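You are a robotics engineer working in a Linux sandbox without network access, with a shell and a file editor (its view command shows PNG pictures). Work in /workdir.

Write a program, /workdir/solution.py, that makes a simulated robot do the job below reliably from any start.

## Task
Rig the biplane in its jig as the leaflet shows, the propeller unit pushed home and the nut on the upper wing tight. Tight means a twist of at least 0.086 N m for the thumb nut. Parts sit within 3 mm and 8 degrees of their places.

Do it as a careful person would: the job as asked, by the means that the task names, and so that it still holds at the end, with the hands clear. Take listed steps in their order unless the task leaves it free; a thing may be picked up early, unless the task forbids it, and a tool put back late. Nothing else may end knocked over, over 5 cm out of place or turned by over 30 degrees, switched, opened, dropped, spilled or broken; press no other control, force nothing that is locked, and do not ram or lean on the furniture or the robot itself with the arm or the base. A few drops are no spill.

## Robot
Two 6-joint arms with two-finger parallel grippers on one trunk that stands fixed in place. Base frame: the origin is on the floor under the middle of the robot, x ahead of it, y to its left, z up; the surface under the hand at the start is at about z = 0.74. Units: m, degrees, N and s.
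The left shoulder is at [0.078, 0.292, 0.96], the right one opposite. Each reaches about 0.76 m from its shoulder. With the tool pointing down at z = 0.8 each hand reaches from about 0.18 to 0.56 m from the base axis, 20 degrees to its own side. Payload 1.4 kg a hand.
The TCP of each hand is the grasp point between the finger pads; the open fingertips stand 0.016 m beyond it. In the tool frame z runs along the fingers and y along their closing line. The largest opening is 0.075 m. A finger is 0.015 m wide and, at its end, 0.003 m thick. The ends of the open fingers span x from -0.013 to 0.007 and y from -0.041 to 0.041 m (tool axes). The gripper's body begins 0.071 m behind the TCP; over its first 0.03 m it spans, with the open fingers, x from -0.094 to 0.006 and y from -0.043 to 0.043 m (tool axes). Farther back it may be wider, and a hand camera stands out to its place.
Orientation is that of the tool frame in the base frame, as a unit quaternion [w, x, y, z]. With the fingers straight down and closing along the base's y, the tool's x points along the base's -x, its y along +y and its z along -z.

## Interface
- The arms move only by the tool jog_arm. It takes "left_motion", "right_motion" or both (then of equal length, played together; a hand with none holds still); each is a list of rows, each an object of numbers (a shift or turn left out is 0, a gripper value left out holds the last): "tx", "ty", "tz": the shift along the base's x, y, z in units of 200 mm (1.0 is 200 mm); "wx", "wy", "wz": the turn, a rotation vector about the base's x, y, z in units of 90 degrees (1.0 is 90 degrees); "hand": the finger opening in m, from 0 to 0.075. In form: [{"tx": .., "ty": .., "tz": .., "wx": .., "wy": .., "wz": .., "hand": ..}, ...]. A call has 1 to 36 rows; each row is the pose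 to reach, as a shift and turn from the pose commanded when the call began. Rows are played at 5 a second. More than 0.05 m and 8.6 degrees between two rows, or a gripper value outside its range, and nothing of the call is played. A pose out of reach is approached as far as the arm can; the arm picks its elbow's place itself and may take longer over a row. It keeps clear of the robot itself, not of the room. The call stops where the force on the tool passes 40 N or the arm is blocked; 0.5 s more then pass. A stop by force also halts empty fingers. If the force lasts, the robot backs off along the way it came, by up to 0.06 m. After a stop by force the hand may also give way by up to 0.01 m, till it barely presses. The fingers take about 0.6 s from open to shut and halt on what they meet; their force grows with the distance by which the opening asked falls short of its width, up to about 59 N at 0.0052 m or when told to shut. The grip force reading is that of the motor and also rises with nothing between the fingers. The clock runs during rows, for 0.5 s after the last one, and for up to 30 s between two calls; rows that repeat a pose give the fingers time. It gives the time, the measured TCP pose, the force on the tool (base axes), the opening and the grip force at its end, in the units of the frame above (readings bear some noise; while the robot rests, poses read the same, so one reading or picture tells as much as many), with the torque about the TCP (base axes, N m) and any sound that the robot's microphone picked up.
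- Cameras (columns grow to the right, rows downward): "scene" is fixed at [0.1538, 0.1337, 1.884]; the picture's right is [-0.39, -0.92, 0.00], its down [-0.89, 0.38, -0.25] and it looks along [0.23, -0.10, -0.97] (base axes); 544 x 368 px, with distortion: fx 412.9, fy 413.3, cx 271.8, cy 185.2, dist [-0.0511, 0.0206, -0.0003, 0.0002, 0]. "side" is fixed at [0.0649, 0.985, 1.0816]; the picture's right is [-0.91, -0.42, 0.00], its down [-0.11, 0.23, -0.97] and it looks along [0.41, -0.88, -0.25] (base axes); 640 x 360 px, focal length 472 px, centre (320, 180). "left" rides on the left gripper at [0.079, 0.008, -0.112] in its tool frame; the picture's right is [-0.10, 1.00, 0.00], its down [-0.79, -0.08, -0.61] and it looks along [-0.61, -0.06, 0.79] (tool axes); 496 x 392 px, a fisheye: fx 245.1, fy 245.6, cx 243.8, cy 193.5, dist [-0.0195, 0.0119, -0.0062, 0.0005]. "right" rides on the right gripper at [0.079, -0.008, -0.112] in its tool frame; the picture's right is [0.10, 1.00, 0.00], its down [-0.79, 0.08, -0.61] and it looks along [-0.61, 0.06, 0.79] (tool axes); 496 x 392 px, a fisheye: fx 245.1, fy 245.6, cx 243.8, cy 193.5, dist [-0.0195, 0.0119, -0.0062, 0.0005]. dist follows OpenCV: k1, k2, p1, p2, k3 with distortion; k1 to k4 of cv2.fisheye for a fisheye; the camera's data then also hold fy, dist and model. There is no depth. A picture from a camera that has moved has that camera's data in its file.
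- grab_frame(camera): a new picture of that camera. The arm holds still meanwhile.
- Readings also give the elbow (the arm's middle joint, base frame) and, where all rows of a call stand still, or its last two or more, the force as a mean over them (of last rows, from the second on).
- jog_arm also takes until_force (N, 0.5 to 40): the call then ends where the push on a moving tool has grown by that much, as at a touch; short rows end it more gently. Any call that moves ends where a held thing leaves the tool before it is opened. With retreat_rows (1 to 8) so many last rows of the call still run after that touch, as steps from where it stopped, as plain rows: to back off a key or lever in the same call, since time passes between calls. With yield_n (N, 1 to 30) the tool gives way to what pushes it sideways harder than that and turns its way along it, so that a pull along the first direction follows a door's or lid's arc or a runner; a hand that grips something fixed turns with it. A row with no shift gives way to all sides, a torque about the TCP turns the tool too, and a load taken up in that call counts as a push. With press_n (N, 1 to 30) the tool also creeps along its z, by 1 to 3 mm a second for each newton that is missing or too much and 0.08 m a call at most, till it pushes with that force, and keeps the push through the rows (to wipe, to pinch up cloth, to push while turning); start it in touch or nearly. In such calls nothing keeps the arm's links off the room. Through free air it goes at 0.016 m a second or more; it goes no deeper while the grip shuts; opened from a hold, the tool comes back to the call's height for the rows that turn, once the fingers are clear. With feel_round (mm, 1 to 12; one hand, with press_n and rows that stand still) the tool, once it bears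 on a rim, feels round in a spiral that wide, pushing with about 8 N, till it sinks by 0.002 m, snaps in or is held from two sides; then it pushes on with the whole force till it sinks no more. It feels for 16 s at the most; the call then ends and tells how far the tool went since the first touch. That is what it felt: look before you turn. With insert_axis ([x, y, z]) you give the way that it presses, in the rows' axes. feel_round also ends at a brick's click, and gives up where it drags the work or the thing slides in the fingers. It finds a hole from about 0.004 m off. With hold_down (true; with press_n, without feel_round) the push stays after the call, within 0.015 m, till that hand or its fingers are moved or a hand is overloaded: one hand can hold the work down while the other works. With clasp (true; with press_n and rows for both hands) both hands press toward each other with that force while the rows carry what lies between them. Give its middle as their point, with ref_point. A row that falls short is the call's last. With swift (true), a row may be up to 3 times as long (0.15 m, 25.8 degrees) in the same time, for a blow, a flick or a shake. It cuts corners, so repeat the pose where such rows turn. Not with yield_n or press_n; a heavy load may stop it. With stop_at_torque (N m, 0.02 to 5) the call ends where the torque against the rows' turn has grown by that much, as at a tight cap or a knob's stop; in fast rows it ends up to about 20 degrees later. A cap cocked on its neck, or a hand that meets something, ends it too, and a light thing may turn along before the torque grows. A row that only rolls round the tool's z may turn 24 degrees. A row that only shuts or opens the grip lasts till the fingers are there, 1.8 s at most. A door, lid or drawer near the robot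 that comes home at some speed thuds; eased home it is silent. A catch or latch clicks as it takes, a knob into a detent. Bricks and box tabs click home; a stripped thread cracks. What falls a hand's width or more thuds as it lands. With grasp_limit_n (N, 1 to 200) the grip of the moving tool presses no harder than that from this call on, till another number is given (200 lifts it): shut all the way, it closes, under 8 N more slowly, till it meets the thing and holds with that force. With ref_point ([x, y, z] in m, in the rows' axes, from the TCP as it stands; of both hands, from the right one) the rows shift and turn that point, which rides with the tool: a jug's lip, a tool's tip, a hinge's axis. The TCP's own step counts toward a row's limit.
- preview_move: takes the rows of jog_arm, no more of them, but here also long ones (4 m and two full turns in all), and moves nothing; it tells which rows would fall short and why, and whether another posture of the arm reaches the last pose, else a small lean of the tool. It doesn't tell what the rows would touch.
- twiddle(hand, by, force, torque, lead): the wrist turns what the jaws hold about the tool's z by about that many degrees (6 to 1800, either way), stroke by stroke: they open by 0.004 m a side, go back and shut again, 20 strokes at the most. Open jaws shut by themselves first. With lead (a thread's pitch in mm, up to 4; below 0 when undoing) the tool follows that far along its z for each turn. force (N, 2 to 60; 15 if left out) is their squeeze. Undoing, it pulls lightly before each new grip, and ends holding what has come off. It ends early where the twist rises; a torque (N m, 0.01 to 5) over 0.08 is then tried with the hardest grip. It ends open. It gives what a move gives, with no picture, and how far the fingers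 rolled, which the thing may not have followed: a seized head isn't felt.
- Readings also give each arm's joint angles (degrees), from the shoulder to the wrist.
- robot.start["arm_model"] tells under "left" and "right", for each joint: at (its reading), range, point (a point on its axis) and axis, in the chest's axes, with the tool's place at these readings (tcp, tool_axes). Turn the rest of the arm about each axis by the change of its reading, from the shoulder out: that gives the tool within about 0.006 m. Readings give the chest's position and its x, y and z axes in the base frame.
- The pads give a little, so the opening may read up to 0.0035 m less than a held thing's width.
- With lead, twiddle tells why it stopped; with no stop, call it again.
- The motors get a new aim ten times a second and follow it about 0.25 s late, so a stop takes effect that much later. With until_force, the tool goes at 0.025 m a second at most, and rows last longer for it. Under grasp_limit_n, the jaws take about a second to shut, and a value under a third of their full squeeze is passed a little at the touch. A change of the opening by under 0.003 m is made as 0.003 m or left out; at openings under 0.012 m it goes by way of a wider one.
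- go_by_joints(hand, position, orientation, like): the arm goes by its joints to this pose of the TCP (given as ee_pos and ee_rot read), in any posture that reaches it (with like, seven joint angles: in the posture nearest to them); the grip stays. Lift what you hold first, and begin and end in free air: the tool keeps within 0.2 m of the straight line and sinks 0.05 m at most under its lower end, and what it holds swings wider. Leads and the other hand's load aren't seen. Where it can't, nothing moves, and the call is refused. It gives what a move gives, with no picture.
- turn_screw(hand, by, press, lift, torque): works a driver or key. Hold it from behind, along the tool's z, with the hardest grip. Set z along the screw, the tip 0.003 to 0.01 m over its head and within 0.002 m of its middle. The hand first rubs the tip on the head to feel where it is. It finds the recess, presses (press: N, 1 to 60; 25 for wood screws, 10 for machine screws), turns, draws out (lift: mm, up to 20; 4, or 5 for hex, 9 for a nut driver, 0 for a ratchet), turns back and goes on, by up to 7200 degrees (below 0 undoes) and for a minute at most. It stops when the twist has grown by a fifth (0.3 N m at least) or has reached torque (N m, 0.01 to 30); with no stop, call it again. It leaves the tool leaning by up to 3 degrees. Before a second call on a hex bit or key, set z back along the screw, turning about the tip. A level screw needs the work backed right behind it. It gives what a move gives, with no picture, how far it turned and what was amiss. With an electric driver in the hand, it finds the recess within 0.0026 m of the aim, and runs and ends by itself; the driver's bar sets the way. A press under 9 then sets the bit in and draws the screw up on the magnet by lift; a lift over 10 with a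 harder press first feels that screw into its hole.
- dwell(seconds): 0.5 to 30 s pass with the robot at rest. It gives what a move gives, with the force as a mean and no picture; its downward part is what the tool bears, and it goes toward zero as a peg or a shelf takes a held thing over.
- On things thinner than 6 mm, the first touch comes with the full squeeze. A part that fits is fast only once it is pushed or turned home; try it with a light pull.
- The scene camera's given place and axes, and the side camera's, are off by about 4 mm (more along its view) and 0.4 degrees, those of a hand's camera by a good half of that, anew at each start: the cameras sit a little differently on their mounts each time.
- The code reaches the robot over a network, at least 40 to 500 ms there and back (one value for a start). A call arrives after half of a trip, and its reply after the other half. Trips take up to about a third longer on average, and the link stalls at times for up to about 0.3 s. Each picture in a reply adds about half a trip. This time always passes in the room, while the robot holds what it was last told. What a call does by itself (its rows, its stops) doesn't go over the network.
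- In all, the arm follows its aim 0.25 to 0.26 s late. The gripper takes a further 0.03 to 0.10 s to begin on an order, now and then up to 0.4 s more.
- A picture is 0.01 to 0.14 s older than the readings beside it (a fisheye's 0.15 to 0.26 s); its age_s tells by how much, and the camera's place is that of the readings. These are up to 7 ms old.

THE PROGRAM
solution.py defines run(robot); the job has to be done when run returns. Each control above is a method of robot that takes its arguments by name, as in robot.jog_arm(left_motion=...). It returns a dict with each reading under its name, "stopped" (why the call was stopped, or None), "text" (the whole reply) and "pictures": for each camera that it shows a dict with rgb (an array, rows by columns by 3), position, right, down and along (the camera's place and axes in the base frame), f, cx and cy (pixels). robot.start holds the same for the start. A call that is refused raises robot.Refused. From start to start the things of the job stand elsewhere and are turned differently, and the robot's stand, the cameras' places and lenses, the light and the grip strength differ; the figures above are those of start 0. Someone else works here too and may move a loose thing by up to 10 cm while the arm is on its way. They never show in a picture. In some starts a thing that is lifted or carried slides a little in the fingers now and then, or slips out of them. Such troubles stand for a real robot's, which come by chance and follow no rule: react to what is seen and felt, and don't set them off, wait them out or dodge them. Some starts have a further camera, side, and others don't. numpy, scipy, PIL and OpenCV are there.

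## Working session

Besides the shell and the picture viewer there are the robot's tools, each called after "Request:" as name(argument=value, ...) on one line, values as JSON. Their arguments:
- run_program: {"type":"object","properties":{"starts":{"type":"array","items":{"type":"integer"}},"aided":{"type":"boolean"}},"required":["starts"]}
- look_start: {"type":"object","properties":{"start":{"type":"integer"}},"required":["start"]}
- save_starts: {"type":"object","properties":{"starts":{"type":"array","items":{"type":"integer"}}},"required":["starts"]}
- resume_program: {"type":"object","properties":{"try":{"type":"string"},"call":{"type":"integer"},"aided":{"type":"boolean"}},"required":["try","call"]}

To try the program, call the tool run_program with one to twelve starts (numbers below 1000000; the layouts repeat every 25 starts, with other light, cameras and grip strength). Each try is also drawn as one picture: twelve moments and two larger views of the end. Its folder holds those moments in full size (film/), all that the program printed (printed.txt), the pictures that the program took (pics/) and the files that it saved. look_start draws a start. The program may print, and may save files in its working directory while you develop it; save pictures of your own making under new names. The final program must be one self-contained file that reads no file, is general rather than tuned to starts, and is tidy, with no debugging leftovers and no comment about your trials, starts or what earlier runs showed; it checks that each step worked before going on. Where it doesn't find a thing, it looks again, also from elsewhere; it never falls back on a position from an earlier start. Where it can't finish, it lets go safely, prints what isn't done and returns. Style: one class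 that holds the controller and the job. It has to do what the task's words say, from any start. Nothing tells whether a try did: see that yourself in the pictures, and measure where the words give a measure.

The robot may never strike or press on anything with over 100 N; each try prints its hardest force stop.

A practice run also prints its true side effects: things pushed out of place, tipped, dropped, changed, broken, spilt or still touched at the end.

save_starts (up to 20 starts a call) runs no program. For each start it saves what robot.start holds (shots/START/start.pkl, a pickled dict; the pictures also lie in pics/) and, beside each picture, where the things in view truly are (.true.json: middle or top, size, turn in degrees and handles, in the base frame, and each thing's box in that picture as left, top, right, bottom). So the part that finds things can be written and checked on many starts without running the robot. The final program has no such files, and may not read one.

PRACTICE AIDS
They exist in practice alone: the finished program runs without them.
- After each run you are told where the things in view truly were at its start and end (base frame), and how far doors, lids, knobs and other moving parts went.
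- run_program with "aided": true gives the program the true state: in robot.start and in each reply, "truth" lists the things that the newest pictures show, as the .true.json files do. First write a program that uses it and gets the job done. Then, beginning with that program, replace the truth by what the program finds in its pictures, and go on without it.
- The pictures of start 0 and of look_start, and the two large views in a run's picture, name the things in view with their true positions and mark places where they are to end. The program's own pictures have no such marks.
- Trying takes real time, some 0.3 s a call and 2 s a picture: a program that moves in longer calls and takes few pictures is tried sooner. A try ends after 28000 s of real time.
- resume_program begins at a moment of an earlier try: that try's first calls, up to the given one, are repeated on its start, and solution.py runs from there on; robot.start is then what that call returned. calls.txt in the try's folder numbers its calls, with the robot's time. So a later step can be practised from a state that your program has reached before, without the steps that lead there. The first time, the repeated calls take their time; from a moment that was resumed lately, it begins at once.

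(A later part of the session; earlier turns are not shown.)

```bash
cd /workdir; cat src/e_sense.py
```

```text
class Rigger:
    """The controller of both arms and the job."""

    def __init__(self, robot):
        self.robot, self.rng = robot, np.random.default_rng(0)
        self.nodes, self.state, self.covariance = {}, np.zeros(0), np.zeros((0, 0))
        self.shapes = {name: build(entry[0]()) for name, entry in FIXTURES.items()}
        self.shapes.update({name: build(part.model(), 5) for name, part in PARTS.items()})
        self.pieces = [Bag(link=link, jaw=jaw, shape=build(solids, spacing)) for link, jaw, spacing, solids in robot_pieces()]
        self.present, self.fitted, self.unsure, self.arms = [], [], set(), {}
        self.surveyed, self.tight, self.turned, self.twists = False, False, 0, []
        start = robot.start
        self.lenses = {camera: lens_of(start["pictures"][camera]) for camera in HANDS + ("scene",)}
        self.add_node("scene", None, camera_pose(start["pictures"]["scene"]), six((5, 5, 10), 0.5))
        for hand in HANDS:
            shoulder = np.add(start["chest position"], start["arm_model"][hand]["point"][0] * (X + Y))
            self.add_node(hand + " base", None, pose(shoulder), six(12, 1))
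            errors = self.add_states(np.r_[np.array([1, 1.5, 1.5, 3, 3, 3, 0.01, 0.05, 0.1, 0.3, 0.4, 0.4]) * DEG, DRIFT])
            self.state[errors][6:12] = np.array([0, 0.05, 0.1, 0.6, 0.7, 0.5]) * DEG
            self.arms[hand] = Bag(base=pose(shoulder), errors=errors, q=None, command=None, width=OPEN, opening=OPEN, load=None,
                                  grip=None, friction=FRICTION.copy(), pulses=np.array([PULSE, PULSE]), offset=np.zeros(3))
            mount = inverse(self.read_pose(start, hand)) @ camera_pose(start["pictures"][hand])
            self.add_node(hand, hand + " tool", mount, six(1.8, 0.22))
        self.note(start)
        for name in self.shapes:
            self.add_node(name, None, pose(), six(1, 1))

    # ---- what is believed

    def add_states(self, sigmas):
        span = slice(len(self.state), len(self.state) + len(sigmas))
        self.state = np.r_[self.state, 0 * sigmas]
        self.covariance = np.pad(self.covariance, (0, len(sigmas)))
        self.covariance[span, span] = np.diag(sigmas**2)
        return span

    def learn(self, before, rows, misses, weights):
        """A step of the filter's iterated update.  Gives the covariance that it would leave."""
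        weighted = rows.T * weights
        learnt = np.linalg.solve(np.eye(len(before)) + self.covariance @ weighted @ rows, self.covariance)
        self.state = before + learnt @ weighted @ (misses + rows @ (self.state - before))
        return (learnt + learnt.T) / 2

    def add_node(self, name, parent, anchor, sigmas):
        self.nodes[name] = Bag(parent=parent, anchor=anchor, span=self.add_states(sigmas))

    def put(self, name, place, sigmas, parent=None):
        """Starts anew with the belief that a thing is at a pose, lying still or riding with a parent."""
        node = self.nodes[name]
        node.parent, node.anchor = parent, place if parent is None else inverse(self.where(parent)) @ place
        self.state[node.span], self.covariance[node.span], self.covariance[:, node.span] = 0, 0, 0
        self.loosen(name, sigmas)
        if name not in self.present:
            self.present.append(name)

    def loosen(self, name, sigmas):
        """Allows for a thing having shifted and turned about its middle, or about the pads that hold it."""
        node = self.nodes[name]
        middle = node.anchor[:3, :3] @ self.shapes[name].middle if name in self.shapes else np.zeros(3)
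        root = lever(node.anchor[:3, 3] - PAD if name in self.held() else -middle) * sigmas
        self.covariance[node.span, node.span] += root @ root.T

    def forget(self, name):
        if name in self.present:
            self.present.remove(name)

    def held(self):
        return [arm.load for arm in self.arms.values()]

    def holder(self, name):
        return next((hand for hand, arm in self.arms.items() if arm.load == name), None)

    def riders(self, *names):
        """Some things and all that is fitted on them."""
        on_top = [other for other in self.fitted if self.nodes[other].parent in names]
        return list(names) + (self.riders(*on_top) if on_top else [])

    def flex(self, hand, q):
        """How far the links truly are from the motors' angles."""
        offset, sag, drift = self.state[self.arms[hand].errors].reshape(3, 6)
        return offset + drift + sag * weight_torques(links(np.eye(4), q + offset))

    def frames(self, hand, q=None):
        q = self.arms[hand].q if q is None else q
        return links(self.where(hand + " base"), q + self.flex(hand, q))

    def reach(self, hand, tools):
        """The motors' angles that truly bring the tool to poses."""
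        q = joints_for(self.where(hand + " base"), tools)
        return q - self.flex(hand, q - self.state[self.arms[hand].errors][:6])

    def where(self, name):
        if name.endswith(" tool"):
            return self.frames(name.split()[0])[6]
        node = self.nodes[name]
        own = shifted(node.anchor, self.state[node.span])
        return own if node.parent is None else self.where(node.parent) @ own

    def slopes(self, name):
        """How a thing shifts and turns about the origin with the filter's state."""
        if name is None:
            return np.zeros((6, len(self.state)))
        if name.endswith(" tool"):
            hand = name.split()[0]
            frames, out = self.frames(hand), self.slopes(hand + " base")
            twists = screws(frames)
            out[:, self.arms[hand].errors] = np.hstack([twists, twists * weight_torques(frames), twists])
            return out
        node = self.nodes[name]
        out, axes = self.slopes(node.parent), np.eye(3) if node.parent is None else self.where(node.parent)[:3, :3]
        out[:, node.span] = lever(-self.where(name)[:3, 3]) @ np.kron(np.eye(2), axes)
        return out

    def middle(self, name):
        return apply(self.where(name), self.shapes[name].middle)

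    def doubt(self, name, reference="jig", covariance=None):
        """By how much a thing or a tool may be off from where it is believed to be beside another."""
        point, radius = (self.middle(name), self.shapes[name].radius) if name in self.shapes else (self.where(name)[:3, 3], 0.03)
        slopes = np.r_[1, 1, 1, [0.6 * radius] * 3][:, None] * (lever(point) @ (self.slopes(name) - self.slopes(reference)))
        return np.sqrt(np.trace(slopes @ (self.covariance if covariance is None else covariance) @ slopes.T))

    @staticmethod
    def read_pose(reply, hand):
        return pose(reply[hand + "_ee_pos"], Rotation.from_quat(np.roll(reply[hand + "_ee_rot"], -1)).as_rotvec())

    def note(self, reply):
        """Takes in the readings of a reply."""
        for hand, arm in self.arms.items():
            q = (np.delete(reply[hand + "_joint angles"], 2) - [0, 0, 90, 0, 90, 0]) * JOINT_SIGNS[hand] * DEG
            frames, weights = links(arm.base, q), 1 / six(0.1, 0.05)
            system = np.vstack([weights[:, None] * (lever(frames[6, :3, 3]) @ screws(frames)), np.eye(6) / (0.035 * DEG)])
            misses = np.r_[weights * difference(self.read_pose(reply, hand), frames[6]), np.zeros(6)]
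            self.assume(hand, q + np.linalg.lstsq(system, misses, rcond=None)[0])
            arm.width, (arm.bias, arm.band) = reply[hand + "_gripper_width"], self.friction(hand, arm.q)

    def friction(self, hand, q):
        """The middles and half widths of the joints' dead bands at postures."""
        torques = np.abs(weight_torques(links(np.eye(4), q)))
        return [own + growth * torques for own, growth in zip(self.arms[hand].friction, LOAD_FRICTION)]

    def assume(self, hand, q):
        """Has the arm at these angles; what was learnt about its last posture fades with the way."""
        arm = self.arms[hand]
        way = 0 if arm.q is None else norm(q - arm.q)
        arm.q, drift = q, slice(arm.errors.stop - 6, arm.errors.stop)
        kept = np.exp(-way / 0.8 - 0.1 * min(way / (0.1 * DEG), 1)**2)
        self.state[drift] *= kept
        self.covariance[drift] *= kept
        self.covariance[:, drift] *= kept
        self.covariance[drift, drift] += np.diag(DRIFT**2) * (1 - kept**2)
        self.loosen(hand + " base", six(0.3, 0) * np.sqrt(way))

    def jolt(self, hand, size):
        """Allows for an arm having given way."""
        drift = slice(self.arms[hand].errors.stop - 6, self.arms[hand].errors.stop)
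        self.covariance[drift, drift] += np.diag(size * DRIFT)**2

    # ---- seeing

    def arm_bodies(self, hand):
        frames, half = self.frames(hand), self.arms[hand].width / 2
        return [(piece.shape, frames[piece.link] @ pose(piece.jaw * half * Y)) for piece in self.pieces]

    def bodies(self):
        """The shapes and poses of all that is known, and which of them have no colours to rely on."""
        bodies = [(self.shapes[name], self.where(name)) for name in self.present] + self.arm_bodies("left") + self.arm_bodies("right")
        return bodies, [i for i in range(len(bodies)) if i >= len(self.present) or self.present[i] == "leaflet"]

    def edges_of(self, camera, names, spacing):
        bodies, vague = self.bodies()
        wanted, arms = [self.present.index(name) for name in names], range(len(self.present), len(bodies))
        return outline(bodies, wanted, self.lenses[camera], self.where(camera), spacing, arms, [i for i in vague if i not in wanted])

    def edge_rows(self, camera, edges):
        """The edge points' pixels as now believed, and how they move along their normals with the state."""
        groups = [(edges.body == i, self.present[i]) for i in np.unique(edges.body)]
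        points = np.zeros_like(edges.point)
        for k, name in groups:
            points[k] = apply(self.where(name), edges.point[k])
        pixels, slopes = edge_slopes(self.lenses[camera], self.where(camera), points, edges.normal)
        rows, eye = np.zeros((len(points), len(self.state))), self.slopes(camera)
        for k, name in groups:
            rows[k] = slopes[k] @ (self.slopes(name) - eye)
        return pixels, slopes, rows

    def edge_noise(self, camera, edges, sigma=0.5):
        return (sigma**2 + (0.3 * MM * self.lenses[camera].focal[0] / edges.depth)**2) / edges.weight

    def shoot(self, camera):
        """Takes a picture; again, with new readings, if the arm has crept on since the last ones."""
        arm = self.arms.get(camera)
        for _ in range(3):
            picture = self.robot.grab_frame(camera=camera)["pictures"][camera]
            if not arm:
                break
            before, offset = arm.q, (links(arm.base, arm.q)[6] @ self.nodes[camera].anchor)[:3, 3] - picture["position"]
            if norm(offset - arm.offset) < 1.5 * MM:
                break
            self.note(self.robot.dwell(seconds=0.5))
            if norm(arm.q - before) < 0.2 * DEG:
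                arm.offset = offset
                break
        return Bag(camera=camera, lens=self.lenses[camera], image=picture["rgb"].astype(np.float32), tint=np.zeros(3), seen={})

    def render(self, shot, stride, name=None):
        """Pixels on a grid, all over the picture or round one thing, and what they are believed to show."""
        low, high = np.zeros(2), shot.lens.size
        if name:
            corners = project(shot.lens, apply(inverse(self.where(shot.camera)) @ self.where(name), self.shapes[name].corners))
            low, high = np.clip([corners.min(0), corners.max(0) + 1], 0, high)
            stride = max(stride, int(np.sqrt(np.prod(high - low) / 3000)))
        pixels = np.stack(np.meshgrid(*(np.arange(int(a), int(b), stride) for a, b in zip(low, high))), -1)
        bodies, vague = self.bodies()
        hit = cast(bodies, self.where(shot.camera), rays_of(shot.lens, pixels.reshape(-1, 2)))
        hit.pixel, hit.grid, hit.area = pixels.reshape(-1, 2), pixels.shape[:2], stride**2
        hit.vague = np.isin(hit.body, vague) | ~in_picture(shot.lens, hit.pixel)
        hit.seen = tone(shot.image[hit.pixel[:, 1], hit.pixel[:, 0]]) - shot.tint
        return hit

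    def balance(self, shot):
        """Finds the picture's brightness and colour cast."""
        hit = self.render(shot, 11)
        usable = (hit.body >= 0) & ~hit.vague
        if usable.sum() > 10:
            shot.tint = shot.tint + np.median(hit.seen[usable] - tone(hit.colour[usable]), 0)

    def fit(self, shot, names, least=0.3):
        """Fits things' edges to a picture and, if they fit well enough, learns from it.  Gives how well."""
        camera, before, covariance = shot.camera, self.state.copy(), self.covariance
        scale = 1
        for _ in range(3):
            edges = self.edges_of(camera, names, 9)
            if len(edges.depth) < 6:
                break
            _, slopes, _ = self.edge_rows(camera, edges)
            relative = self.slopes(names[0]) - self.slopes(camera)
            loose = relative @ covariance @ relative.T
            spread = scale * np.sqrt(np.mean(((slopes @ loose) * slopes).sum(1)))
            if spread < 0.8:
                break
            step = best_step(match(shot.image, edges, int(min(3 * spread + 3, 48)), shot.tint), slopes, scale**2 * loose, self.rng)
            self.state = self.state + covariance @ relative.T @ np.linalg.solve(loose + 1e-12 * np.eye(6), step)
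            if spread < 4:
                break
            scale *= 0.3
        for reach, sigmas in ((5, (2, 1.4, 1)), (3, (1, 0.7, 0.6))):
            edges = self.edges_of(camera, names, 5)
            if len(edges.depth) < 6:
                self.state = before
                return None
            match(shot.image, edges, reach, shot.tint)
            for sigma in sigmas:
                pixels, _, rows = self.edge_rows(camera, edges)
                miss, sure = choose(edges, ((pixels - edges.pixel) * edges.normal).sum(1), sigma)
                learnt = self.learn(before, rows, miss, sure / self.edge_noise(camera, edges, sigma))
        counts = np.minimum(edges.contrast / 0.4, 1) * edges.weight
        for i in np.unique(edges.body):
            k = edges.body == i
            shot.seen[self.present[i]] = Bag(count=counts[k].sum(), fit=counts[k] @ sure[k] / (counts[k].sum() + 1e-9))
        quality = counts @ sure / (counts.sum() + 1)
        if quality >= least:
            self.covariance = learnt
        else:
            self.state = before
        return quality

    def find_fingers(self, shot):
        """Learns how a hand's camera sits from where it sees the rims of the fingers."""
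        hand, before = shot.camera, self.state.copy()
        rims = np.array(FINGER_RIMS) * MM + self.arms[hand].width / 2 * Y
        rims = np.concatenate([rims, rims[:, ::-1] * [1, -1, 1]])
        points = apply(self.where(hand + " tool"), np.linspace(rims[:, :-1], rims[:, 1:], 9).reshape(9, -1, 3))
        middles = (points[1:] + points[:-1]).reshape(-1, 3) / 2
        sides = np.tile([tone(np.array(PAINTS["robot"])), [np.nan] * 3], (len(middles), 1, 1))
        for reach, sigma in ((9, 3), (6, 2), (4, 1.2), (3, 0.8)):
            ways = np.diff(project(shot.lens, apply(inverse(self.where(hand)), points)), axis=0).reshape(-1, 2)
            normals = unit(ways)[:, ::-1] * [-1, 1]
            pixels, slopes = edge_slopes(shot.lens, self.where(hand), middles, normals)
            edges = match(shot.image, Bag(pixel=pixels, normal=normals, length=8 * norm(ways), sides=sides), reach, shot.tint)
            miss, sure = choose(edges, np.zeros(len(pixels)), sigma)
            learnt = self.learn(before, slopes @ (self.slopes(hand + " tool") - self.slopes(hand)), miss, sure / sigma**2)
        self.covariance = learnt

    def look(self, camera):
        """Takes a picture and learns from all the things that it shows."""
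        shot = self.shoot(camera)
        self.balance(shot)
        parts = [name for name in self.present if name in PARTS]
        for name in parts:
            self.loosen(name, six(0.04, 0.03))
        doubts = {name: self.doubt(name) for name in self.present if name != "jig"}
        steady = ["jig"] + [name for name in doubts if doubts[name] < 1.5 * MM and name not in self.held() + ["leaflet"]]
        shot.quality = self.fit(shot, steady, 0.35)
        if shot.quality is not None and shot.quality < 0.35 and camera in HANDS:
            self.jolt(camera, 3)
            shot.quality = self.fit(shot, steady)
        self.balance(shot)
        for name in sorted(doubts, key=lambda name: name in PARTS):
            if name not in steady:
                self.fit(shot, [name], 0.4)
        for name in parts:
            if name in shot.seen and shot.seen[name].count > 8 + 200 * self.shapes[name].radius * (name not in self.fitted + self.held()):
                if shot.seen[name].fit < 0.35 or name in self.held() or self.fits_partly(shot, name):
                    self.refit(shot, name)
                if name in self.fitted and name != "nut" and not self.is_home(name, 0.5 * MM):
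                    self.reseat(shot, name)
        self.unsure |= {name for name in parts if name in shot.seen and shot.seen[name].count > 12 and shot.seen[name].fit < 0.2}
        return shot

    def refit(self, shot, name):
        """Tries whether a part fits a picture clearly better if it is taken to have moved."""
        covariance, seen = self.covariance.copy(), shot.seen[name]
        least = max(1.25 * seen.fit, 0.55 if name in self.fitted and name not in PLANE else 0.38)
        sigmas = six((0.7, 0.3, 0.7), (1, 2, 1)) if name in self.held() else six(0.7, 1.5)
        slid = [six(80 * self.shapes[name].radius * (X + (Z if name in self.held() else Y)), 0.3)] * self.fits_partly(shot, name)
        for doubt in [sigmas] + slid + [4.5 * sigmas] * int(seen.fit < 0.35):
            self.loosen(name, doubt)
            if (self.fit(shot, [name], least) or 0) >= least:
                return
        self.covariance, shot.seen[name] = covariance, seen

    def reseat(self, shot, name):
        """Takes a part to be in its seat if that fits a picture as well as the present belief."""
        state, covariance, node, seen = self.state.copy(), self.covariance.copy(), Bag(**vars(self.nodes[name])), shot.seen[name]
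        self.put(name, self.seat_of(name), six(0.4, 0.8), SEATS[name].on)
        if self.fit(shot, [name], 0) is None or shot.seen[name].fit < max(0.95 * seen.fit, 0.3):
            self.state, self.covariance, self.nodes[name], shot.seen[name] = state, covariance, node, seen
        log("reseat", name, "%.2f %.2f" % (seen.fit, shot.seen[name].fit), self.gaps(name).ravel() / MM)

    @staticmethod
    def sees(shot, name):
        """Whether a picture bears out that a thing is where it is believed to be."""
        return name in shot.seen and shot.seen[name].count > 5 and shot.seen[name].fit > 0.3

    def fits_partly(self, shot, name):
        """Whether a part that isn't fitted fits a picture no better than it would after sliding along its length."""
        return name not in self.fitted and bool(shot.seen[name].fit < 0.3 + 2 * self.shapes[name].radius)

    def belie(self, shots, name):
        """Whether pictures that ought to show a thing do not."""
        return sum(shot.seen[name].count for shot in shots if name in shot.seen) > 20 and not any(self.sees(shot, name) for shot in shots)

    def evidence(self, shot, name):
        """For each of a part's paints, how much better each pixel fits it than what lies behind; and that scene."""
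        self.forget(name)
        behind = self.render(shot, 2)
        expected = tone(behind.colour).reshape(behind.grid + (3,))
        seen = tone(cv2.blur(shot.image, (2, 2), anchor=(0, 0))[::2, ::2]) - shot.tint
        usual = np.nan_to_num([mismatch(seen, np.roll(expected, (i, j), (0, 1))) for i, j in ((0, 0), (1, 0), (-1, 0), (0, 1), (0, -1))], nan=3).min(0)
        usable = ~behind.vague.reshape(behind.grid)
        return {paint: np.clip(np.minimum(usual, 6) - np.minimum(mismatch(seen, tone(0.9 * np.array(PAINTS[paint]))), 6), -4, 4) * usable
                for paint in set(self.shapes[name].paints)}, behind

    def search(self, shot, name, near=None):
        """Looks for a loose part in a picture, anywhere on the bench or near a point, in all the ways that it can lie.
        Upright poses count for more, and so does one that was made sure of before.  Gives whether it was found."""
        shape, part, eye = self.shapes[name], PARTS[name], self.where(shot.camera)
        believed = [self.where(name), self.where(name) @ NUT_FLIP][:self.sees(shot, name) * (1 + (name == "nut"))]
        before = self.state.copy(), self.covariance.copy(), Bag(**vars(self.nodes[name])), list(self.present)
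        evidence, behind = self.evidence(shot, name)
        spots = apply(eye, rays_of(shot.lens, behind.pixel + 0.5) * behind.depth[:, None])
        odds = np.maximum(cv2.blur(evidence[part.paint], (2, 2)).ravel() - 0.8, 0)**2
        odds *= (norm(np.maximum(np.abs(spots - self.middle("bench")) - np.ptp(self.shapes["bench"].corners, axis=0) / 2, 0)) < 0.12)
        if near is not None:
            odds *= norm(spots - near) < shape.radius + 0.06
        terrain, some = self.terrain(), self.rng.permutation(len(shape.skin))[:120]
        points, paints = shape.skin[some], shape.skin_paints[some]

        def rest(places):
            world = apply(places, points)
            places[:, 2, 3] += (np.maximum(height_at(terrain, world), TABLE) - world[..., 2]).max(1)
            return places

        def merit(places):
            pixels = np.rint(project(shot.lens, apply(inverse(eye) @ places, points)) / 2 - 0.25).astype(int)
            u, v = np.clip(pixels, 0, np.array(behind.grid[::-1]) - 1).transpose(2, 0, 1)
            return sum(evidence[paint][v[:, paints == paint], u[:, paints == paint]].sum(1) for paint in set(paints))

        choices = [self.try_pose(shot, name, place, evidence, 2) for place in believed]
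        if believed and name not in self.unsure:
            choices[0].merit *= 1.3
        for up, tilt in itertools.product(part.ups, (0, 5)) if odds.sum() >= 4 else ():
            n = 2500
            places = turned(Z, self.rng.uniform(0, 2 * np.pi, n)) @ upright(up)
            spot, anchor = spots[self.rng.choice(len(odds), n, p=odds / odds.sum())], self.rng.choice(points[paints == part.paint], n)
            ray = eye[:3, 3] - spot
            for _ in range(2):
                held = (places @ np.c_[anchor, np.ones(n)][..., None])[:, :3, 0]
                lift = np.clip(held[:, 2] - spot[:, 2], 0, 0.08) / ray[:, 2]
                places[:, :3, 3] += spot + lift[:, None] * ray - held
                places = rest(places)
            for size in (1, 0.6, 0.35, 0.2):
                elite = places[np.argsort(-merit(places))[:30]]
                steps = self.rng.normal(size=(360, 6)) * six((5, 5, 0), (tilt, tilt, 12)) * size
                centred = shifted(np.repeat(elite, 12, 0) @ pose(shape.middle), steps) @ pose(-shape.middle)
                places = np.concatenate([elite, rest(centred)])
            place, count = places[merit(places).argmax()], 12 if name == "nut" and not up[2] and not tilt and shot.camera in HANDS else 1
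            for turn in np.arange(count) * 2 * np.pi / count:
                spun = shifted(place @ pose(shape.middle), np.r_[0 * Z, turn * Z]) @ pose(-shape.middle)
                choices.append(self.try_pose(shot, name, spun, evidence, 1 + 0.6 * tilt))
        best = max(choices, key=lambda choice: choice.merit * (1 if choice.place[2, 2] > 0.8 else 0.8), default=Bag(merit=0))
        self.state, self.covariance, self.nodes[name], self.present = before
        if best.merit > 0:
            self.put(name, best.place, six(1, 2))
            self.covariance[self.nodes[name].span, self.nodes[name].span] += best.covariance
        return best.merit > 0

    def try_pose(self, shot, name, place, evidence, tilt):
        """Fits a part from a guessed pose, leaving the beliefs about all else as they are, and rates it.
        Poses count for more if they are given less leave to tilt.  The nut's outline tells too little, so its shading counts too."""
        span, coarse = self.nodes[name].span, max(1, norm(place[:3, 3] - self.where(shot.camera)[:3, 3]) / 0.5)
        self.put(name, place, six((3 * coarse, 3 * coarse, 0.4 * tilt), (tilt, tilt, 6)))
        state, covariance = self.state.copy(), self.covariance.copy()
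        quality = self.fit(shot, [name], 0) or 0
        hit = self.render(shot, 1, name)
        own = (hit.body == self.present.index(name)) & in_picture(shot.lens, hit.pixel)
        paints, (u, v) = np.array(self.shapes[name].paints)[hit.face[own]], hit.pixel[own].T // 2
        total = sum(evidence[paint][v[paints == paint], u[paints == paint]].sum() for paint in set(paints))
        odds = (1 - 0.04 * tilt) * (0.02 + relief(hit, own)**2 if name == "nut" and shot.camera in HANDS else 1)
        choice = Bag(place=self.where(name), covariance=self.covariance[span, span], merit=(total - 0.4 * own.sum()) * hit.area * quality * odds)
        self.state, self.covariance = state, covariance
        return choice


    def flip_nut(self, shot):
        """Takes the nut to lie the other way round if that fits a close picture clearly better.  Gives whether it does."""
        before, place = (self.state.copy(), self.covariance.copy(), Bag(**vars(self.nodes["nut"])), list(self.present)), self.where("nut")
        evidence = self.evidence(shot, "nut")[0]
        kept, flipped = (self.try_pose(shot, "nut", guess, evidence, 2) for guess in (place, place @ NUT_FLIP))
        self.state, self.covariance, self.nodes["nut"], self.present = before
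        log("flip test %.0f %.0f" % (kept.merit, flipped.merit))
        if not 0 < 1.5 * kept.merit < flipped.merit:
            return False
        self.put("nut", flipped.place, six(1, 2))
        return True
```

```bash
cd /workdir; sed -n 240,436p src/g_hold.py
```

```text
    def target(self, name):
        """Where a hand is to take a part: to its seat or just short of it."""
        return self.seat_of(name) @ pose(-SEATS[name].short * SEATS[name].way)

    def in_the_way(self, name, of):
        """Whether a part lies where another is to go."""
        points, there = apply(self.where(name), self.shapes[name].skin), apply(self.seat_of(of), self.shapes[of].skin)
        gaps, nearest = cKDTree(there[:, :2]).query(points[:, :2])
        return ((gaps < 0.03) & (points[:, 2] > there[nearest, 2] - 0.022)).any()

    def plan(self, name, early=False):
        """Chooses a carry that takes a part to its seat or else to a spot or a hand from where that can be done.

        Early, it reckons with the parts that are to be fitted before this one."""
        part, seat, goal = PARTS[name], SEATS[name], self.target(name)
        first = [other for other in list(PARTS)[:list(PARTS).index(name)] if other not in self.fitted and early]
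        seated = [(self.shapes[other], self.seat_of(other)) for other in first]
        now, later = self.terrain(name), self.terrain(name, *first, extra=seated)

        def end(places, terrain, slack=part.slack, rise=0.025 * Z, care=0.4):
            return Bag(places=places.reshape(-1, 4, 4), terrain=terrain, slack=slack, rise=rise, care=care)

        last = end(goal, later, seat.slack, -goal[:3, :3] @ seat.way * (seat.depth + 0.012), 1)
        hints, choices = () if part.holder else self.carries(name, end=last).u[:300], []
        if not self.holder(name) and not any(self.in_the_way(name, other) for other in first):
            direct = self.carries(name, hints, start=end(self.where(name), later), end=last)
            choices += [Bag(**vars(subset(direct, 0)), total=direct.cost[0], goal="seat")] if len(direct.cost) else []
        if choices and choices[0].total < 6:
            return choices[0]
        if part.holder:
            for good_enough in (9, 11, 100):
                choices += self.relay(name, end(self.where(name), now), last)
                if any(choice.total < good_enough for choice in choices):
                    break
        elif not self.holder(name) and len(spots := self.stopovers(name, self.terrain(name, extra=seated))):
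            onward = 40 + 3 * norm(rotvec(spots @ inverse(goal)))
            ups = self.carries(name, hints, start=end(spots, later), end=last)
            np.minimum.at(onward, ups.pair, ups.cost)
            for good in (np.flatnonzero(onward < onward.min() + 4), np.arange(len(spots))):
                downs = self.carries(name, start=end(self.where(name), now), end=end(spots[good], now))
                if len(downs.cost):
                    totals = 0.6 * downs.cost + onward[good[downs.pair]] + 2
                    choices.append(Bag(**vars(subset(downs, totals.argmin())), total=totals.min(), goal="spot"))
                    break
        return min(choices, key=lambda choice: choice.total, default=None)

    # ---- holding

    def take(self, name, carry):
        """Grips a part and lifts it, or takes it from the other hand.  Gives whether it is in the hand."""
        hand, giver, way_out = HANDS[carry.hand], self.holder(name), self.way_out(name)
        arm, grip, opening = self.arms[hand], inverse(self.where(name)) @ carry.start @ carry.tool, min(carry.width + 0.016, OPEN)
        if not self.clear(giver or hand) or giver and not self.travel(giver, carry.meeting):
            return False
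        if giver:
            self.look(giver)
        if not self.travel(hand, self.reach(hand, self.where(name) @ grip @ pose(-0.03 * Z)), opening):
            return False
        for back, tolerance in ((0.016, 2 * MM), (0, 1.2 * MM)):
            shot = self.look(hand)
            seen = self.sees(shot, name) and not (name == "nut" and self.flip_nut(shot)) or giver
            goal = self.where(name) @ grip @ pose(-back * Z)
            if not seen or not self.settle(hand, goal, tolerance) and norm(difference(goal, self.where(hand + " tool"))[:3]) > 3 * tolerance:
                self.withdraw(hand)
                return False
        self.look(hand)
        if giver:
            self.arms[giver].load = None
        self.send(hand, [arm.command] * 7, 0, grasp_limit_n=SQUEEZE)
        if not max(carry.width - 0.006, 0.0003) < arm.width < carry.width + 0.004:
            if giver:
                self.arms[giver].load = name
            self.withdraw(hand, opening)
            self.loosen(name, six(3, 5))
            return False
        tool = self.where(hand + " tool")
        held = inverse(tool) @ self.where(name)
        centre, askew = apply(held, carry.centre), np.cross(held[:3, :3] @ carry.axis, carry.tool[:3, :3].T @ carry.axis)
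        end = inverse(self.where("jig") if carry.goal == "spot" else self.target(name)) @ carry.end @ inverse(carry.twin)
        arm.load, arm.grip = name, Bag(width=arm.width, open=opening, end=end, tries=TRIES * (carry.goal == "seat"))
        self.put(name, tool @ pose(centre * (X + Z), askew) @ pose(-centre) @ held @ inverse(carry.twin), six(1, 2), hand + " tool")
        if giver:
            self.withdraw(giver, self.arms[giver].grip.open)
            self.look(giver)
        else:
            for shift in way_out:
                self.lift(hand, shift)
        self.look(hand)
        return True

    def withdraw(self, hand, opening=None, aside=0 * X):
        """Opens the jaws, if asked to, and draws the hand back along its fingers, with a shift aside."""
        if opening:
            self.send(hand, [self.arms[hand].q + self.arms[hand].bias] * 3, opening)
        self.slide(hand, pose(aside) @ self.where(hand + " tool") @ pose(-0.03 * Z))

    def tool_for(self, hand, place):
        """The pose of the tool that has the part which it holds at a pose."""
        return place @ inverse(self.where(self.arms[hand].load)) @ self.where(hand + " tool")

    def let_go(self, hand, sigmas):
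        """Opens the jaws and draws back from the part, which may settle by so much, and away from any blades."""
        arm = self.arms[hand]
        name, arm.load = arm.load, None
        self.put(name, self.where(name), sigmas)
        self.withdraw(hand, arm.grip.open, self.where(name)[:3, 0] * 0.012 * (name == "propeller"))

    def put_down(self, hand):
        """Stands the part in a hand on the spot that was planned for it.  Gives whether it could get there."""
        name, place = self.arms[hand].load, self.where("jig") @ self.arms[hand].grip.end
        if not self.allows(hand, place) or not self.travel(hand, self.reach(hand, pose(0.025 * Z) @ self.tool_for(hand, place))):
            return False
        self.look(hand)
        self.settle(hand, self.tool_for(hand, pose(0.5 * MM * Z) @ place), 1.5 * MM)
        self.let_go(hand, six(2, 2 + PARTS[name].slack / 3))
        self.look(hand)
        self.unsure.add(name)
        return True

    def allows(self, hand, places, margin=0):
        """Whether a hand, as it now holds its part, can bring it to one pose or to each of many and let go there."""
        arm, tools = self.arms[hand], self.tool_for(hand, places).reshape(-1, 4, 4)
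        good = joint_room(self.reach(hand, pose(0.02 * Z) @ tools)) > 0
        good[good] = self.fits(hand, self.reach(hand, tools[good]), self.terrain(), margin - 1 * MM, arm.width + 0.008, False, margin - 1 * MM)
        return good

    def set_aside(self, hand):
        """Lays the part in a hand on a free spot, as nearly level as its grip allows."""
        n, name = 3000, self.arms[hand].load
        shape, terrain = self.shapes[name], self.terrain()
        self.clear(hand)
        for up in sorted(PARTS[name].ups, key=lambda up: -self.where(name)[2, :3] @ up):
            spots = self.spots(name, terrain, up)
            if not len(spots):
                continue
            spots, tilts = self.rng.choice(spots, n), unit(self.rng.normal(size=(n, 3)) * (X + Y)) * np.linspace(0, 1.15, n)[:, None]**2
            places = shifted(spots @ pose(shape.middle), np.c_[0 * tilts, tilts]) @ pose(-shape.middle)
            places[:, 2, 3] += apply(spots, shape.corners)[..., 2].min(1) - apply(places, shape.corners)[..., 2].min(1)
            for place in places[self.allows(hand, places, 2.5 * MM)][:4]:
                self.arms[hand].grip.end = inverse(self.where("jig")) @ place
                if self.put_down(hand):
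                    return
        raise RuntimeError(f"there is no room to put the {name} down")

    # ---- pushing

    def levers(self, hand, point, way):
        """How far a point that rides with a hand goes some way with each joint."""
        return way @ (lever(point) @ screws(self.frames(hand)))[:3]

    def relax(self, hand):
        self.send(hand, [self.arms[hand].q + self.arms[hand].bias])

    def swing(self, hand, point, drop, force):
        """Lowers a point by the shoulder alone till it has sunk so far or is met with a force."""
        arm = self.arms[hand]
        start, levers, lead = arm.q, self.levers(hand, point, -Z), arm.band[1]
        while levers @ (arm.q - start) < drop and start[1] + lead - arm.q[1] < arm.band[1] + 0.8 * DEG + force * levers[1] / STIFFNESS[1]:
            if not self.send(hand, [start + arm.bias + np.eye(6)[1] * (lead + step * DEG) for step in (0.1, 0.2, 0.3, 0.3)]):
                break
            lead += 0.3 * DEG
            log("  swing lead %.2f" % (lead / DEG), (arm.q - start) / DEG, "sunk %.2f" % (levers @ (arm.q - start) / MM))

    def push(self, hand, point, force, shake=0):
        """Pushes at a point with a force, while the turret and the wrist tremble if asked to, and keeps pushing."""
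        arm, levers = self.arms[hand], self.levers(hand, point, unit(force))
        goal = arm.q + arm.bias + norm(force) * levers / STIFFNESS + np.eye(6)[1] * arm.band * -unit(force)[2]
        beats = np.sign(np.sin(np.outer(np.arange(24) + 0.5, [np.pi, 0, 0, np.pi / 2, np.pi, np.pi / 3])))
        trembles = shake * beats * PULSE * np.minimum(np.linspace(0.8, 2.5, 24), 1.3)[:, None]
        self.send(hand, list(np.linspace(arm.command, goal, 5)[1:]) + list(goal + trembles)[:24 * (shake > 0)] + [goal])

    def stops(self, name):
        """Poses of shut fingers, in the frame of what bears a seat, that keep the plane from tipping under a push there:
        just over a side that would rise or just under an edge that would sink."""
        n, seat = 40000, SEATS[name]
        pivot, patches = seat.seesaw[0], self.rng.choice(seat.seesaw[1:].reshape(-1, 2, 3), n)
        spots, outward = self.rng.uniform(patches.min(1), patches.max(1)), unit((seat.at - pivot) * (X + Y))
        ratios = (seat.at - pivot) @ outward / ((pivot - spots) @ outward)
        under, (headings, rolls), share = ratios < 0, self.rng.uniform(-np.pi, np.pi, (2, n)), self.rng.random(n)
        leans = np.where(under, 60 + 22 * share, 78 * np.sqrt(share)) * DEG
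        rolls = np.where(under, 0.15 * rolls + 0.85 * np.sign(rolls) * np.pi / 2, rolls)
        tools = turned(Z, headings) @ turned(Y, np.pi - leans) @ turned(Z, rolls)
        tips = apply(tools, FINGERTIP)
        tools[:, :3, 3] = spots - np.where(under[:, None], tips.mean(1), tips[np.arange(n), tips[..., 2].argmin(1)]) + 1.3 * MM * Z
        backs = apply(tools[under], FINGER_BACKS)
        covered = touches(self.shapes[seat.on], backs * (X + Y) + 1 * MM * Z, 0)
        tools[under, 2, 3] -= np.where(covered, backs[..., 2], -1).max(1) + 1.6 * MM
        away = np.where(under[:, None], -unit(tools[:, :3, 2] * (X + Y)), Z)
        return Bag(tool=tools, spot=spots, ratio=np.abs(ratios), away=away, room=np.where(under, 0.019, 0.003))

    def guard(self, hand, name):
        """Keeps the plane from tipping when a part is pushed in, with the hand's camera on the seat.  Gives the shift that ends this."""
        stops, on, other, terrain = self.stops(name), SEATS[name].on, OTHER[hand], self.terrain()

        def tools(k, lifts):
            return self.where(on) @ pose(lifts[k, None] * stops.away[k]) @ stops.tool[k]
```

```bash
cd /workdir; cat src/g_nut.py; cat src/d_kit.py; grep -E "MARK (fitted|stock|tight|end)|TROUBLE|STOP|DISPLACED" runs/048_start614/log.txt | cut -c1-200
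```

```text
    # ---- the nut

    def stroke(self, hand, tool, posture):
        """Postures that turn the tool clockwise round the stud, to both sides of a pose, by the turret and the wrist alone;
        the other joints stay as in a given posture.  Gives them and how far they make the tool tilt or rise."""
        seat, used = self.seat_of("nut"), [0, 3, 4, 5]
        about = lever(apply(seat, NUT_GRIP))
        goals, weights = seat @ turned(Z, np.linspace(0.5, -0.5, 9) * STROKE) @ tool, np.diag([1, 1, 0.1, 0.005, 0.005, 0.03]) @ about
        path = self.reach(hand, goals)
        path[:, 3] += (path[:, 1:3] - posture[1:3]).sum(1)
        path[:, 1:3] = posture[1:3]
        for _ in range(4):
            frames = self.frames(hand, path)
            misses = np.array([lever(-place[:3, 3]) @ difference(goal, place) for goal, place in zip(goals, frames[:, 6])])
            path[:, used] += (np.linalg.pinv((weights @ screws(frames))[..., used]) @ (misses @ weights.T)[..., None])[..., 0]
        return path, norm(misses @ about.T * [1, 1, 1, 0.03, 0.03, 0.03]).max()

    def stance(self):
        """Chooses a hand and its pose, relative to the nut's seat, at the middle of the turning strokes."""
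        seat, terrain, choices = self.seat_of("nut"), self.terrain("nut"), []
        for hand, lean, side in itertools.product(HANDS, np.arange(10, 50, 4) * DEG, np.arange(-30, 31, 15) * DEG):
            x, y, _ = -apply(inverse(seat), self.arms[hand].base[:3, 3])
            beyond = (NUT_GRIP[2] + THREAD - 2.5 * MM - 8 * MM * np.sin(lean)) / np.cos(lean)
            tool = pose(NUT_GRIP) @ turned(Z, np.arctan2(y, x) + side) @ turned(Y, np.pi - lean) @ pose((1 * MM, 0, beyond - 16 * MM))
            q = self.reach(hand, seat @ turned(Z, np.array([-0.35, 0, 0.35]) * STROKE) @ tool)
            if joint_room(q).min() > 2 * DEG:
                path, wobble = self.stroke(hand, tool, q.mean(0))
                if joint_room(path).min() > 4 * DEG and self.fits(hand, path, terrain, 4 * MM, NUT_OPENING, False, 0.5 * MM).all():
                    cramp, stretch = max(12 - joint_room(q).min() / DEG, 0), max(-30 - q[:, 2].mean() / DEG, 0)
                    choices.append((wobble + (0.1 * cramp + 0.04 * stretch) * MM, hand, tool, q.mean(0)))
        if not choices:
            raise RuntimeError("the nut is out of reach")
        return min(choices, key=lambda choice: choice[0])[1:]

    def turn_nut(self, hand, tool, squeeze, steps):
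        """Gives the nut a stroke or its first steps, bearing down a little so as not to lift the plane by it.
        The fingers slip before the thread is harmed.  Gives the twist met."""
        arm, elbow = self.arms[hand], np.eye(6)[2]
        self.loosen("nut", six(0.3, 0.5))
        if self.belie([self.look(hand)], "nut") or not self.is_home("nut", 2 * MM) or not self.is_level(2 * MM):
            self.lift(hand)
            raise RuntimeError("the nut isn't where it should be")
        seat = self.seat_of("nut")
        for _ in range(6):
            goal = self.frames(hand, self.stroke(hand, tool, arm.q)[0][0])[6]
            goal[2, 3] = (seat @ tool)[2, 3]
            if self.correct(hand, goal, np.diag([1, 1, 0.55, 0, 0, 0]) @ lever(apply(seat, NUT_GRIP)), 1.3 * MM, (0, 2, 3, 4)):
                break
        self.send(hand, [arm.command] * 6, 0, grasp_limit_n=squeeze)
        path, before = self.stroke(hand, tool, arm.q)[0][:steps + 1], arm.q
        held = arm.width > 0.016 and self.glide(hand, path[1:], push=BEAR_DOWN * elbow) and arm.width > 0.016
        twist = (STIFFNESS * (path[-1] - arm.q)) @ (path[-1] - path[-2]) / (STROKE / 8)
        log("stroke %d twist %.3f" % (squeeze, twist), "width %.1f" % (arm.width / MM), "nut", self.gaps("nut")[0] / MM, "tip", apply(inverse(seat) @ self.where(hand + " tool"), FINGERTIP.mean(0)) / MM)
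        self.send(hand, [arm.q + arm.bias + BEAR_DOWN * elbow] * 2, NUT_OPENING)
        self.learn_creep(hand, (arm.q - before) * elbow)
        log("   elbow crept %.2f bias %.2f" % ((arm.q - before)[2] / DEG, arm.friction[0, 2] / DEG))
        if not held:
            self.lift(hand)
            raise RuntimeError("the fingers lost the nut")
        self.glide(hand, path[-2::-1])
        return twist

    def tighten(self):
        """Runs the nut down its stud, and then gives it short, firm strokes till some have met much more twist than the first ones."""
        hand, tool, posture = self.stance()
        log("stance", hand, posture / DEG)
        if not self.clear(hand) or not self.travel(hand, self.reach(hand, pose(0.03 * Z) @ self.frames(hand, self.stroke(hand, tool, posture)[0][0])[6]), NUT_OPENING):
            raise RuntimeError("there is no way to the nut")
        self.look(hand)
        self.settle(hand, self.frames(hand, self.stroke(hand, tool, posture)[0][0])[6], 1.2 * MM)
        self.checkpoint("stance")
        rise = felt = 0
        for count in range(45):
            firm = self.turned > THREAD_TURN or rise > 0.07
            steps = 3 - count % 2 if firm else 8
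            self.twists.append(self.turn_nut(hand, tool, 25 if firm else 17, steps))
            self.turned += steps / 8 * STROKE
            rise = self.twists[-1] - np.median(self.twists[:12])
            felt = firm * (felt + max(rise - 0.04, 0))
            self.tight = felt > 0.4 and self.height("nut") < 1.8 * MM - THREAD
            if self.tight:
                break
        self.lift(hand)
        if not self.tight:
            raise RuntimeError("the nut isn't tight")

# --------------------------------------------------------------------- kit

# Where the things are laid out, in mm from the jig, and how loosely (mm, degrees).
FIXTURES = dict(
    jig=(jig, (0, 0, 0), 8, 1), bench=(bench, (0, 0, 0), 8, 1), rack=(rack, (-70, 305, 0), 8, 1), stand=(stand, (13, -215, 0), 8, 1),
    tray=(tray, (72, -365, 0), 8, 1), leaflet=(leaflet, (245, -20, 0), 25, 3))


def site(centre, spread, yaw, width, slant=0, cost=0, count=2, roll=0):
    """Where a part can be gripped (mm), how the closing line is turned from y and how far it may slant about y (degrees)."""
    return centre, spread, yaw, count, width, slant, cost, roll


def part(model, paint, ups, sites, symmetry=(Z, 1, False), slack=0, holder=None, home=None):
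    """A part: the ways it lies, its grips, its symmetry (axis, count, whether it flips), the tilt that it shrugs off, its holder."""
    return Bag(model=model, paint=paint, ups=ups, sites=sites, symmetry=symmetry, slack=slack, holder=holder, home=home)


def seat(on, at, depth, keys, way=-Z, slack=0, play=0.35, ledge=0, rest=0.8, gate=None, short=0, seesaw=()):
    """A part's seat (mm): on what and where it is, how deep the way in goes, the points that have to meet their mates, the tilt
    that it bears, how well they have to be lined up, where a second mouth lies, how far short of home it should be and has to
    be when it is let go, how far short the hand aims and, if a push there tips the plane, the pivot and two corners of each
    patch where that can be stopped."""
    return Bag(on=on, at=np.array(at) * MM, depth=depth * MM, keys=np.array(keys) * MM, way=way, slack=slack, play=play * MM,
               ledge=ledge * MM, rest=rest * MM, gate=(gate or depth - 2) * MM, short=short * MM, seesaw=np.array(seesaw) * MM)


WING_SITES = [site((0, 0, 2), (0, 85, 0), 90, 52, 12)] * 3 + [site((0, 0, 3.3), (0, 85, 0), 90, 52, cost=1)]
STRUT_SITES = [site((0, 0, 47), (3, 0, 8), 0, 3)] * 2 + [site((0, 0, 32), (2, 0, 8), 0, 3, cost=0.5), site((0, 0, 10), (2, 0, 4), 0, 3),
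                                                          site((0, 0, 33), (0, 3, 6), 90, 12, cost=3)]
PARTS = {
    "lower wing": part(lower_wing, "red", [Z], WING_SITES, holder="rack", home=(0, 0, 14.8)),
    "fuselage": part(fuselage, "blue", [(-0.203, 0, 0.979), Z, (0, 0.94, 0.3), (0, -0.94, 0.3)],
                     [site((-5, 0, 18), (40, 0, 6), 0, 26)] * 3 + [site((97, 0, 18), (22, 0, 3), 0, 15.6, cost=2)], slack=12),
    "tailplane": part(tailplane, "red", [Z], [site((0, 0, 1.5), (0, 16, 0), 90, 38, 10), site((0, 0, 3.3), (0, 14, 0), 90, 38, cost=1)] * 2
                      + [site((3, i * 38, 1.5), (6, 8, 0), 0, 3, roll=k * 90) for i in BOTH for k in BOTH],
                      holder="rack", home=(162, 0, 14.8)),
    "fin": part(fin, "cream", [Y, -Y], [site((4, 0, 35), (7, 0, 9), 0, 3)] * 2
                + [site((0, 0, 10), (2, 0, 5), 0, 3), site((5, 0, 27), (0, 3, 5), 90, 28.5, 13, 3)],
                holder="tray", home=(0, -36, 5)),
    "propeller": part(propeller, "orange", [Z, -Z], [site((-10, 0, 1), (4, 0, 5), 0, 22), site((-11, 0, 4), (2, 0, 2), 0, 22)], (X, 2, False), 12),
    "pylon": part(pylon, "birch", [Z, Y, X], [site((0, 0, 11), (10, 0, 7), 0, 12), site((0, 0, 11), (0, 3, 7), 90, 34, cost=1),
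                                              site((0, 0, 11), (8, 2, 0), 0, 22, cost=1, roll=90)], (Z, 2, True), 14),
    "left strut": part(strut, "walnut", [Y], STRUT_SITES, (Z, 2, False), holder="tray", home=(0, 36, 5)),
    "right strut": part(strut, "walnut", [Y], STRUT_SITES, (Z, 2, False), holder="tray", home=(0, 0, 5)),
    "upper wing": part(upper_wing, "cream", [Z], WING_SITES, holder="rack", home=(82, 0, 14.8)),
    "nut": part(nut, "yellow", [Z, Y, -Z], [site((0, 0, 8.2), (0, 0, 3), 0, 19.6, count=120)] * 3 + [site((0, 0, 6.4), (2, 2, 0), 0, 12.8, 0, 1, 120, 90)],
                (Z, 120, False), 25),
}
TAIL_SEESAW = [(80, 0, 10), (-48, -3, 28), (38, 3, 28)]
WING_SEESAW = np.array([(-2, 60, 0), (-16, -70, 4), (16, -25, 4), (-42, -6, 32), (-30, 6, 32), (26, -6, 32), (38, 6, 32),
                        (-20.5, 112, 0), (-20, 128, 0), (-18, 131, 0), (14, 132.5, 0)])
SEATS = {
    "lower wing": seat("jig", (0, 0, 44.8), 7.8, [(-12, -55, 0), (-12, 55, 0)]),
    "fuselage": seat("lower wing", (0, 0, 4), 5, [(-26, 0, -5), (60, 0, 5)]),
    "tailplane": seat("fuselage", (116, 0, 24), 4.2, [(-13, 0, 0), (13, 0, 0)], slack=3, seesaw=TAIL_SEESAW),
    "fin": seat("fuselage", (116, 0, 14.7), 12.3, [(-6, 0, 0), (6, 0, 0)], ledge=9.3, gate=7, seesaw=TAIL_SEESAW),
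    "propeller": seat("fuselage", (-57.9, 0, 12.4), 14, [(14, -6, 0), (14, 6, 0)], X, play=0.6, rest=4.5, gate=9, short=1.5),
    "pylon": seat("fuselage", (-4, 0, 28), 35, [(-9, 0, 0), (9, 0, 0)]),
    "left strut": seat("lower wing", (-2, 96, 0), 11, [(-7, 0, 0), (7, 0, 0)], seesaw=WING_SEESAW),
    "right strut": seat("lower wing", (-2, -96, 0), 11, [(-7, 0, 0), (7, 0, 0)], seesaw=WING_SEESAW * (1, -1, 1)),
    "upper wing": seat("fuselage", (-4, 0, 50), 13, [(-9, 0, 0), (9, 0, 0), (0, -60, 0), (0, 60, 0)], ledge=5.7, gate=2),
    "nut": seat("fuselage", (-13, 0, 58.8), 4.2, [(0, 0, 0)]),
}
# The two parts that carry all others, and the parts that are locked in by a later one.
PLANE = ("lower wing", "fuselage")
LOCKS = {"fuselage": "upper wing", "tailplane": "fin", "pylon": "upper wing", "left strut": "upper wing", "right strut": "upper wing", "upper wing": "nut"}
TABLE, OPEN, SQUEEZE, PASS, TRIES = 0.74, 0.075, 30, 2, 3
SPINNER, PAD = -34 * MM * X, 8 * MM * Z
# The nut's seat is where its thread takes; from there it is turned down onto the wing.
THREAD, THREAD_TURN, STROKE, BEAR_DOWN = 4.8 * MM, 6 * 360 * DEG, 110 * DEG, 0.4 * DEG
# Where the nut is gripped, how far the jaws open round it, and the turn that moves its boss to the other side of its head.
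NUT_GRIP, NUT_OPENING, NUT_FLIP = 5.8 * MM * Z, 0.032, pose(16.3 * MM * Z, np.pi * X)
PARKED = np.array([25, -25, 30, 80, 0, 0]) * DEG
DRIFT = np.array([0.08, 0.08, 0.1, 0.2, 0.2, 0.2]) * DEG


def mismatch(seen, expected):
    """How badly tones seen fit tones expected, allowing for light and shade."""
    miss = seen - expected
    return (norm(chroma(miss)) / (0.13 + 0.22 * norm(chroma(expected))))**2 + (miss.mean(-1) / 0.55)**2


def relief(hit, own):
    """The share of the light and shade on some rendered pixels that the lie and paint of their faces explain."""
    inner = cv2.erode(own.reshape(hit.grid).astype(np.uint8), np.ones((3, 3), np.uint8), borderValue=0).ravel() > 0 if own.any() else own
    if inner.sum() < 20:
        return 0
    causes = np.nan_to_num(np.c_[hit.normal, tone(hit.colour).mean(1)]).reshape(hit.grid + (4,))
    causes, shades = cv2.GaussianBlur(causes, (0, 0), 0.7).reshape(-1, 4)[inner], hit.seen[inner, :2].mean(1)
    causes, shades = causes - causes.mean(0), shades - shades.mean()
    return 1 - (shades - causes @ np.linalg.lstsq(causes, shades, rcond=None)[0]).var() / (shades.var() + 1e-9)


[26] MARK stock clock 70.0 cpu 15 01:15:30
[263] TROUBLE the lower wing didn't go in
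[442] TROUBLE the lower wing didn't go in
[676] TROUBLE the lower wing didn't go in
[891] TROUBLE the lower wing didn't go in
[1087] TROUBLE the lower wing didn't go in
[1087] TROUBLE there is no way to the seat of the lower wing
[1327] TROUBLE the lower wing didn't go in
[1497] TROUBLE the lower wing didn't go in
[1510] MARK end clock 2207.2 cpu 453 02:11:55
```

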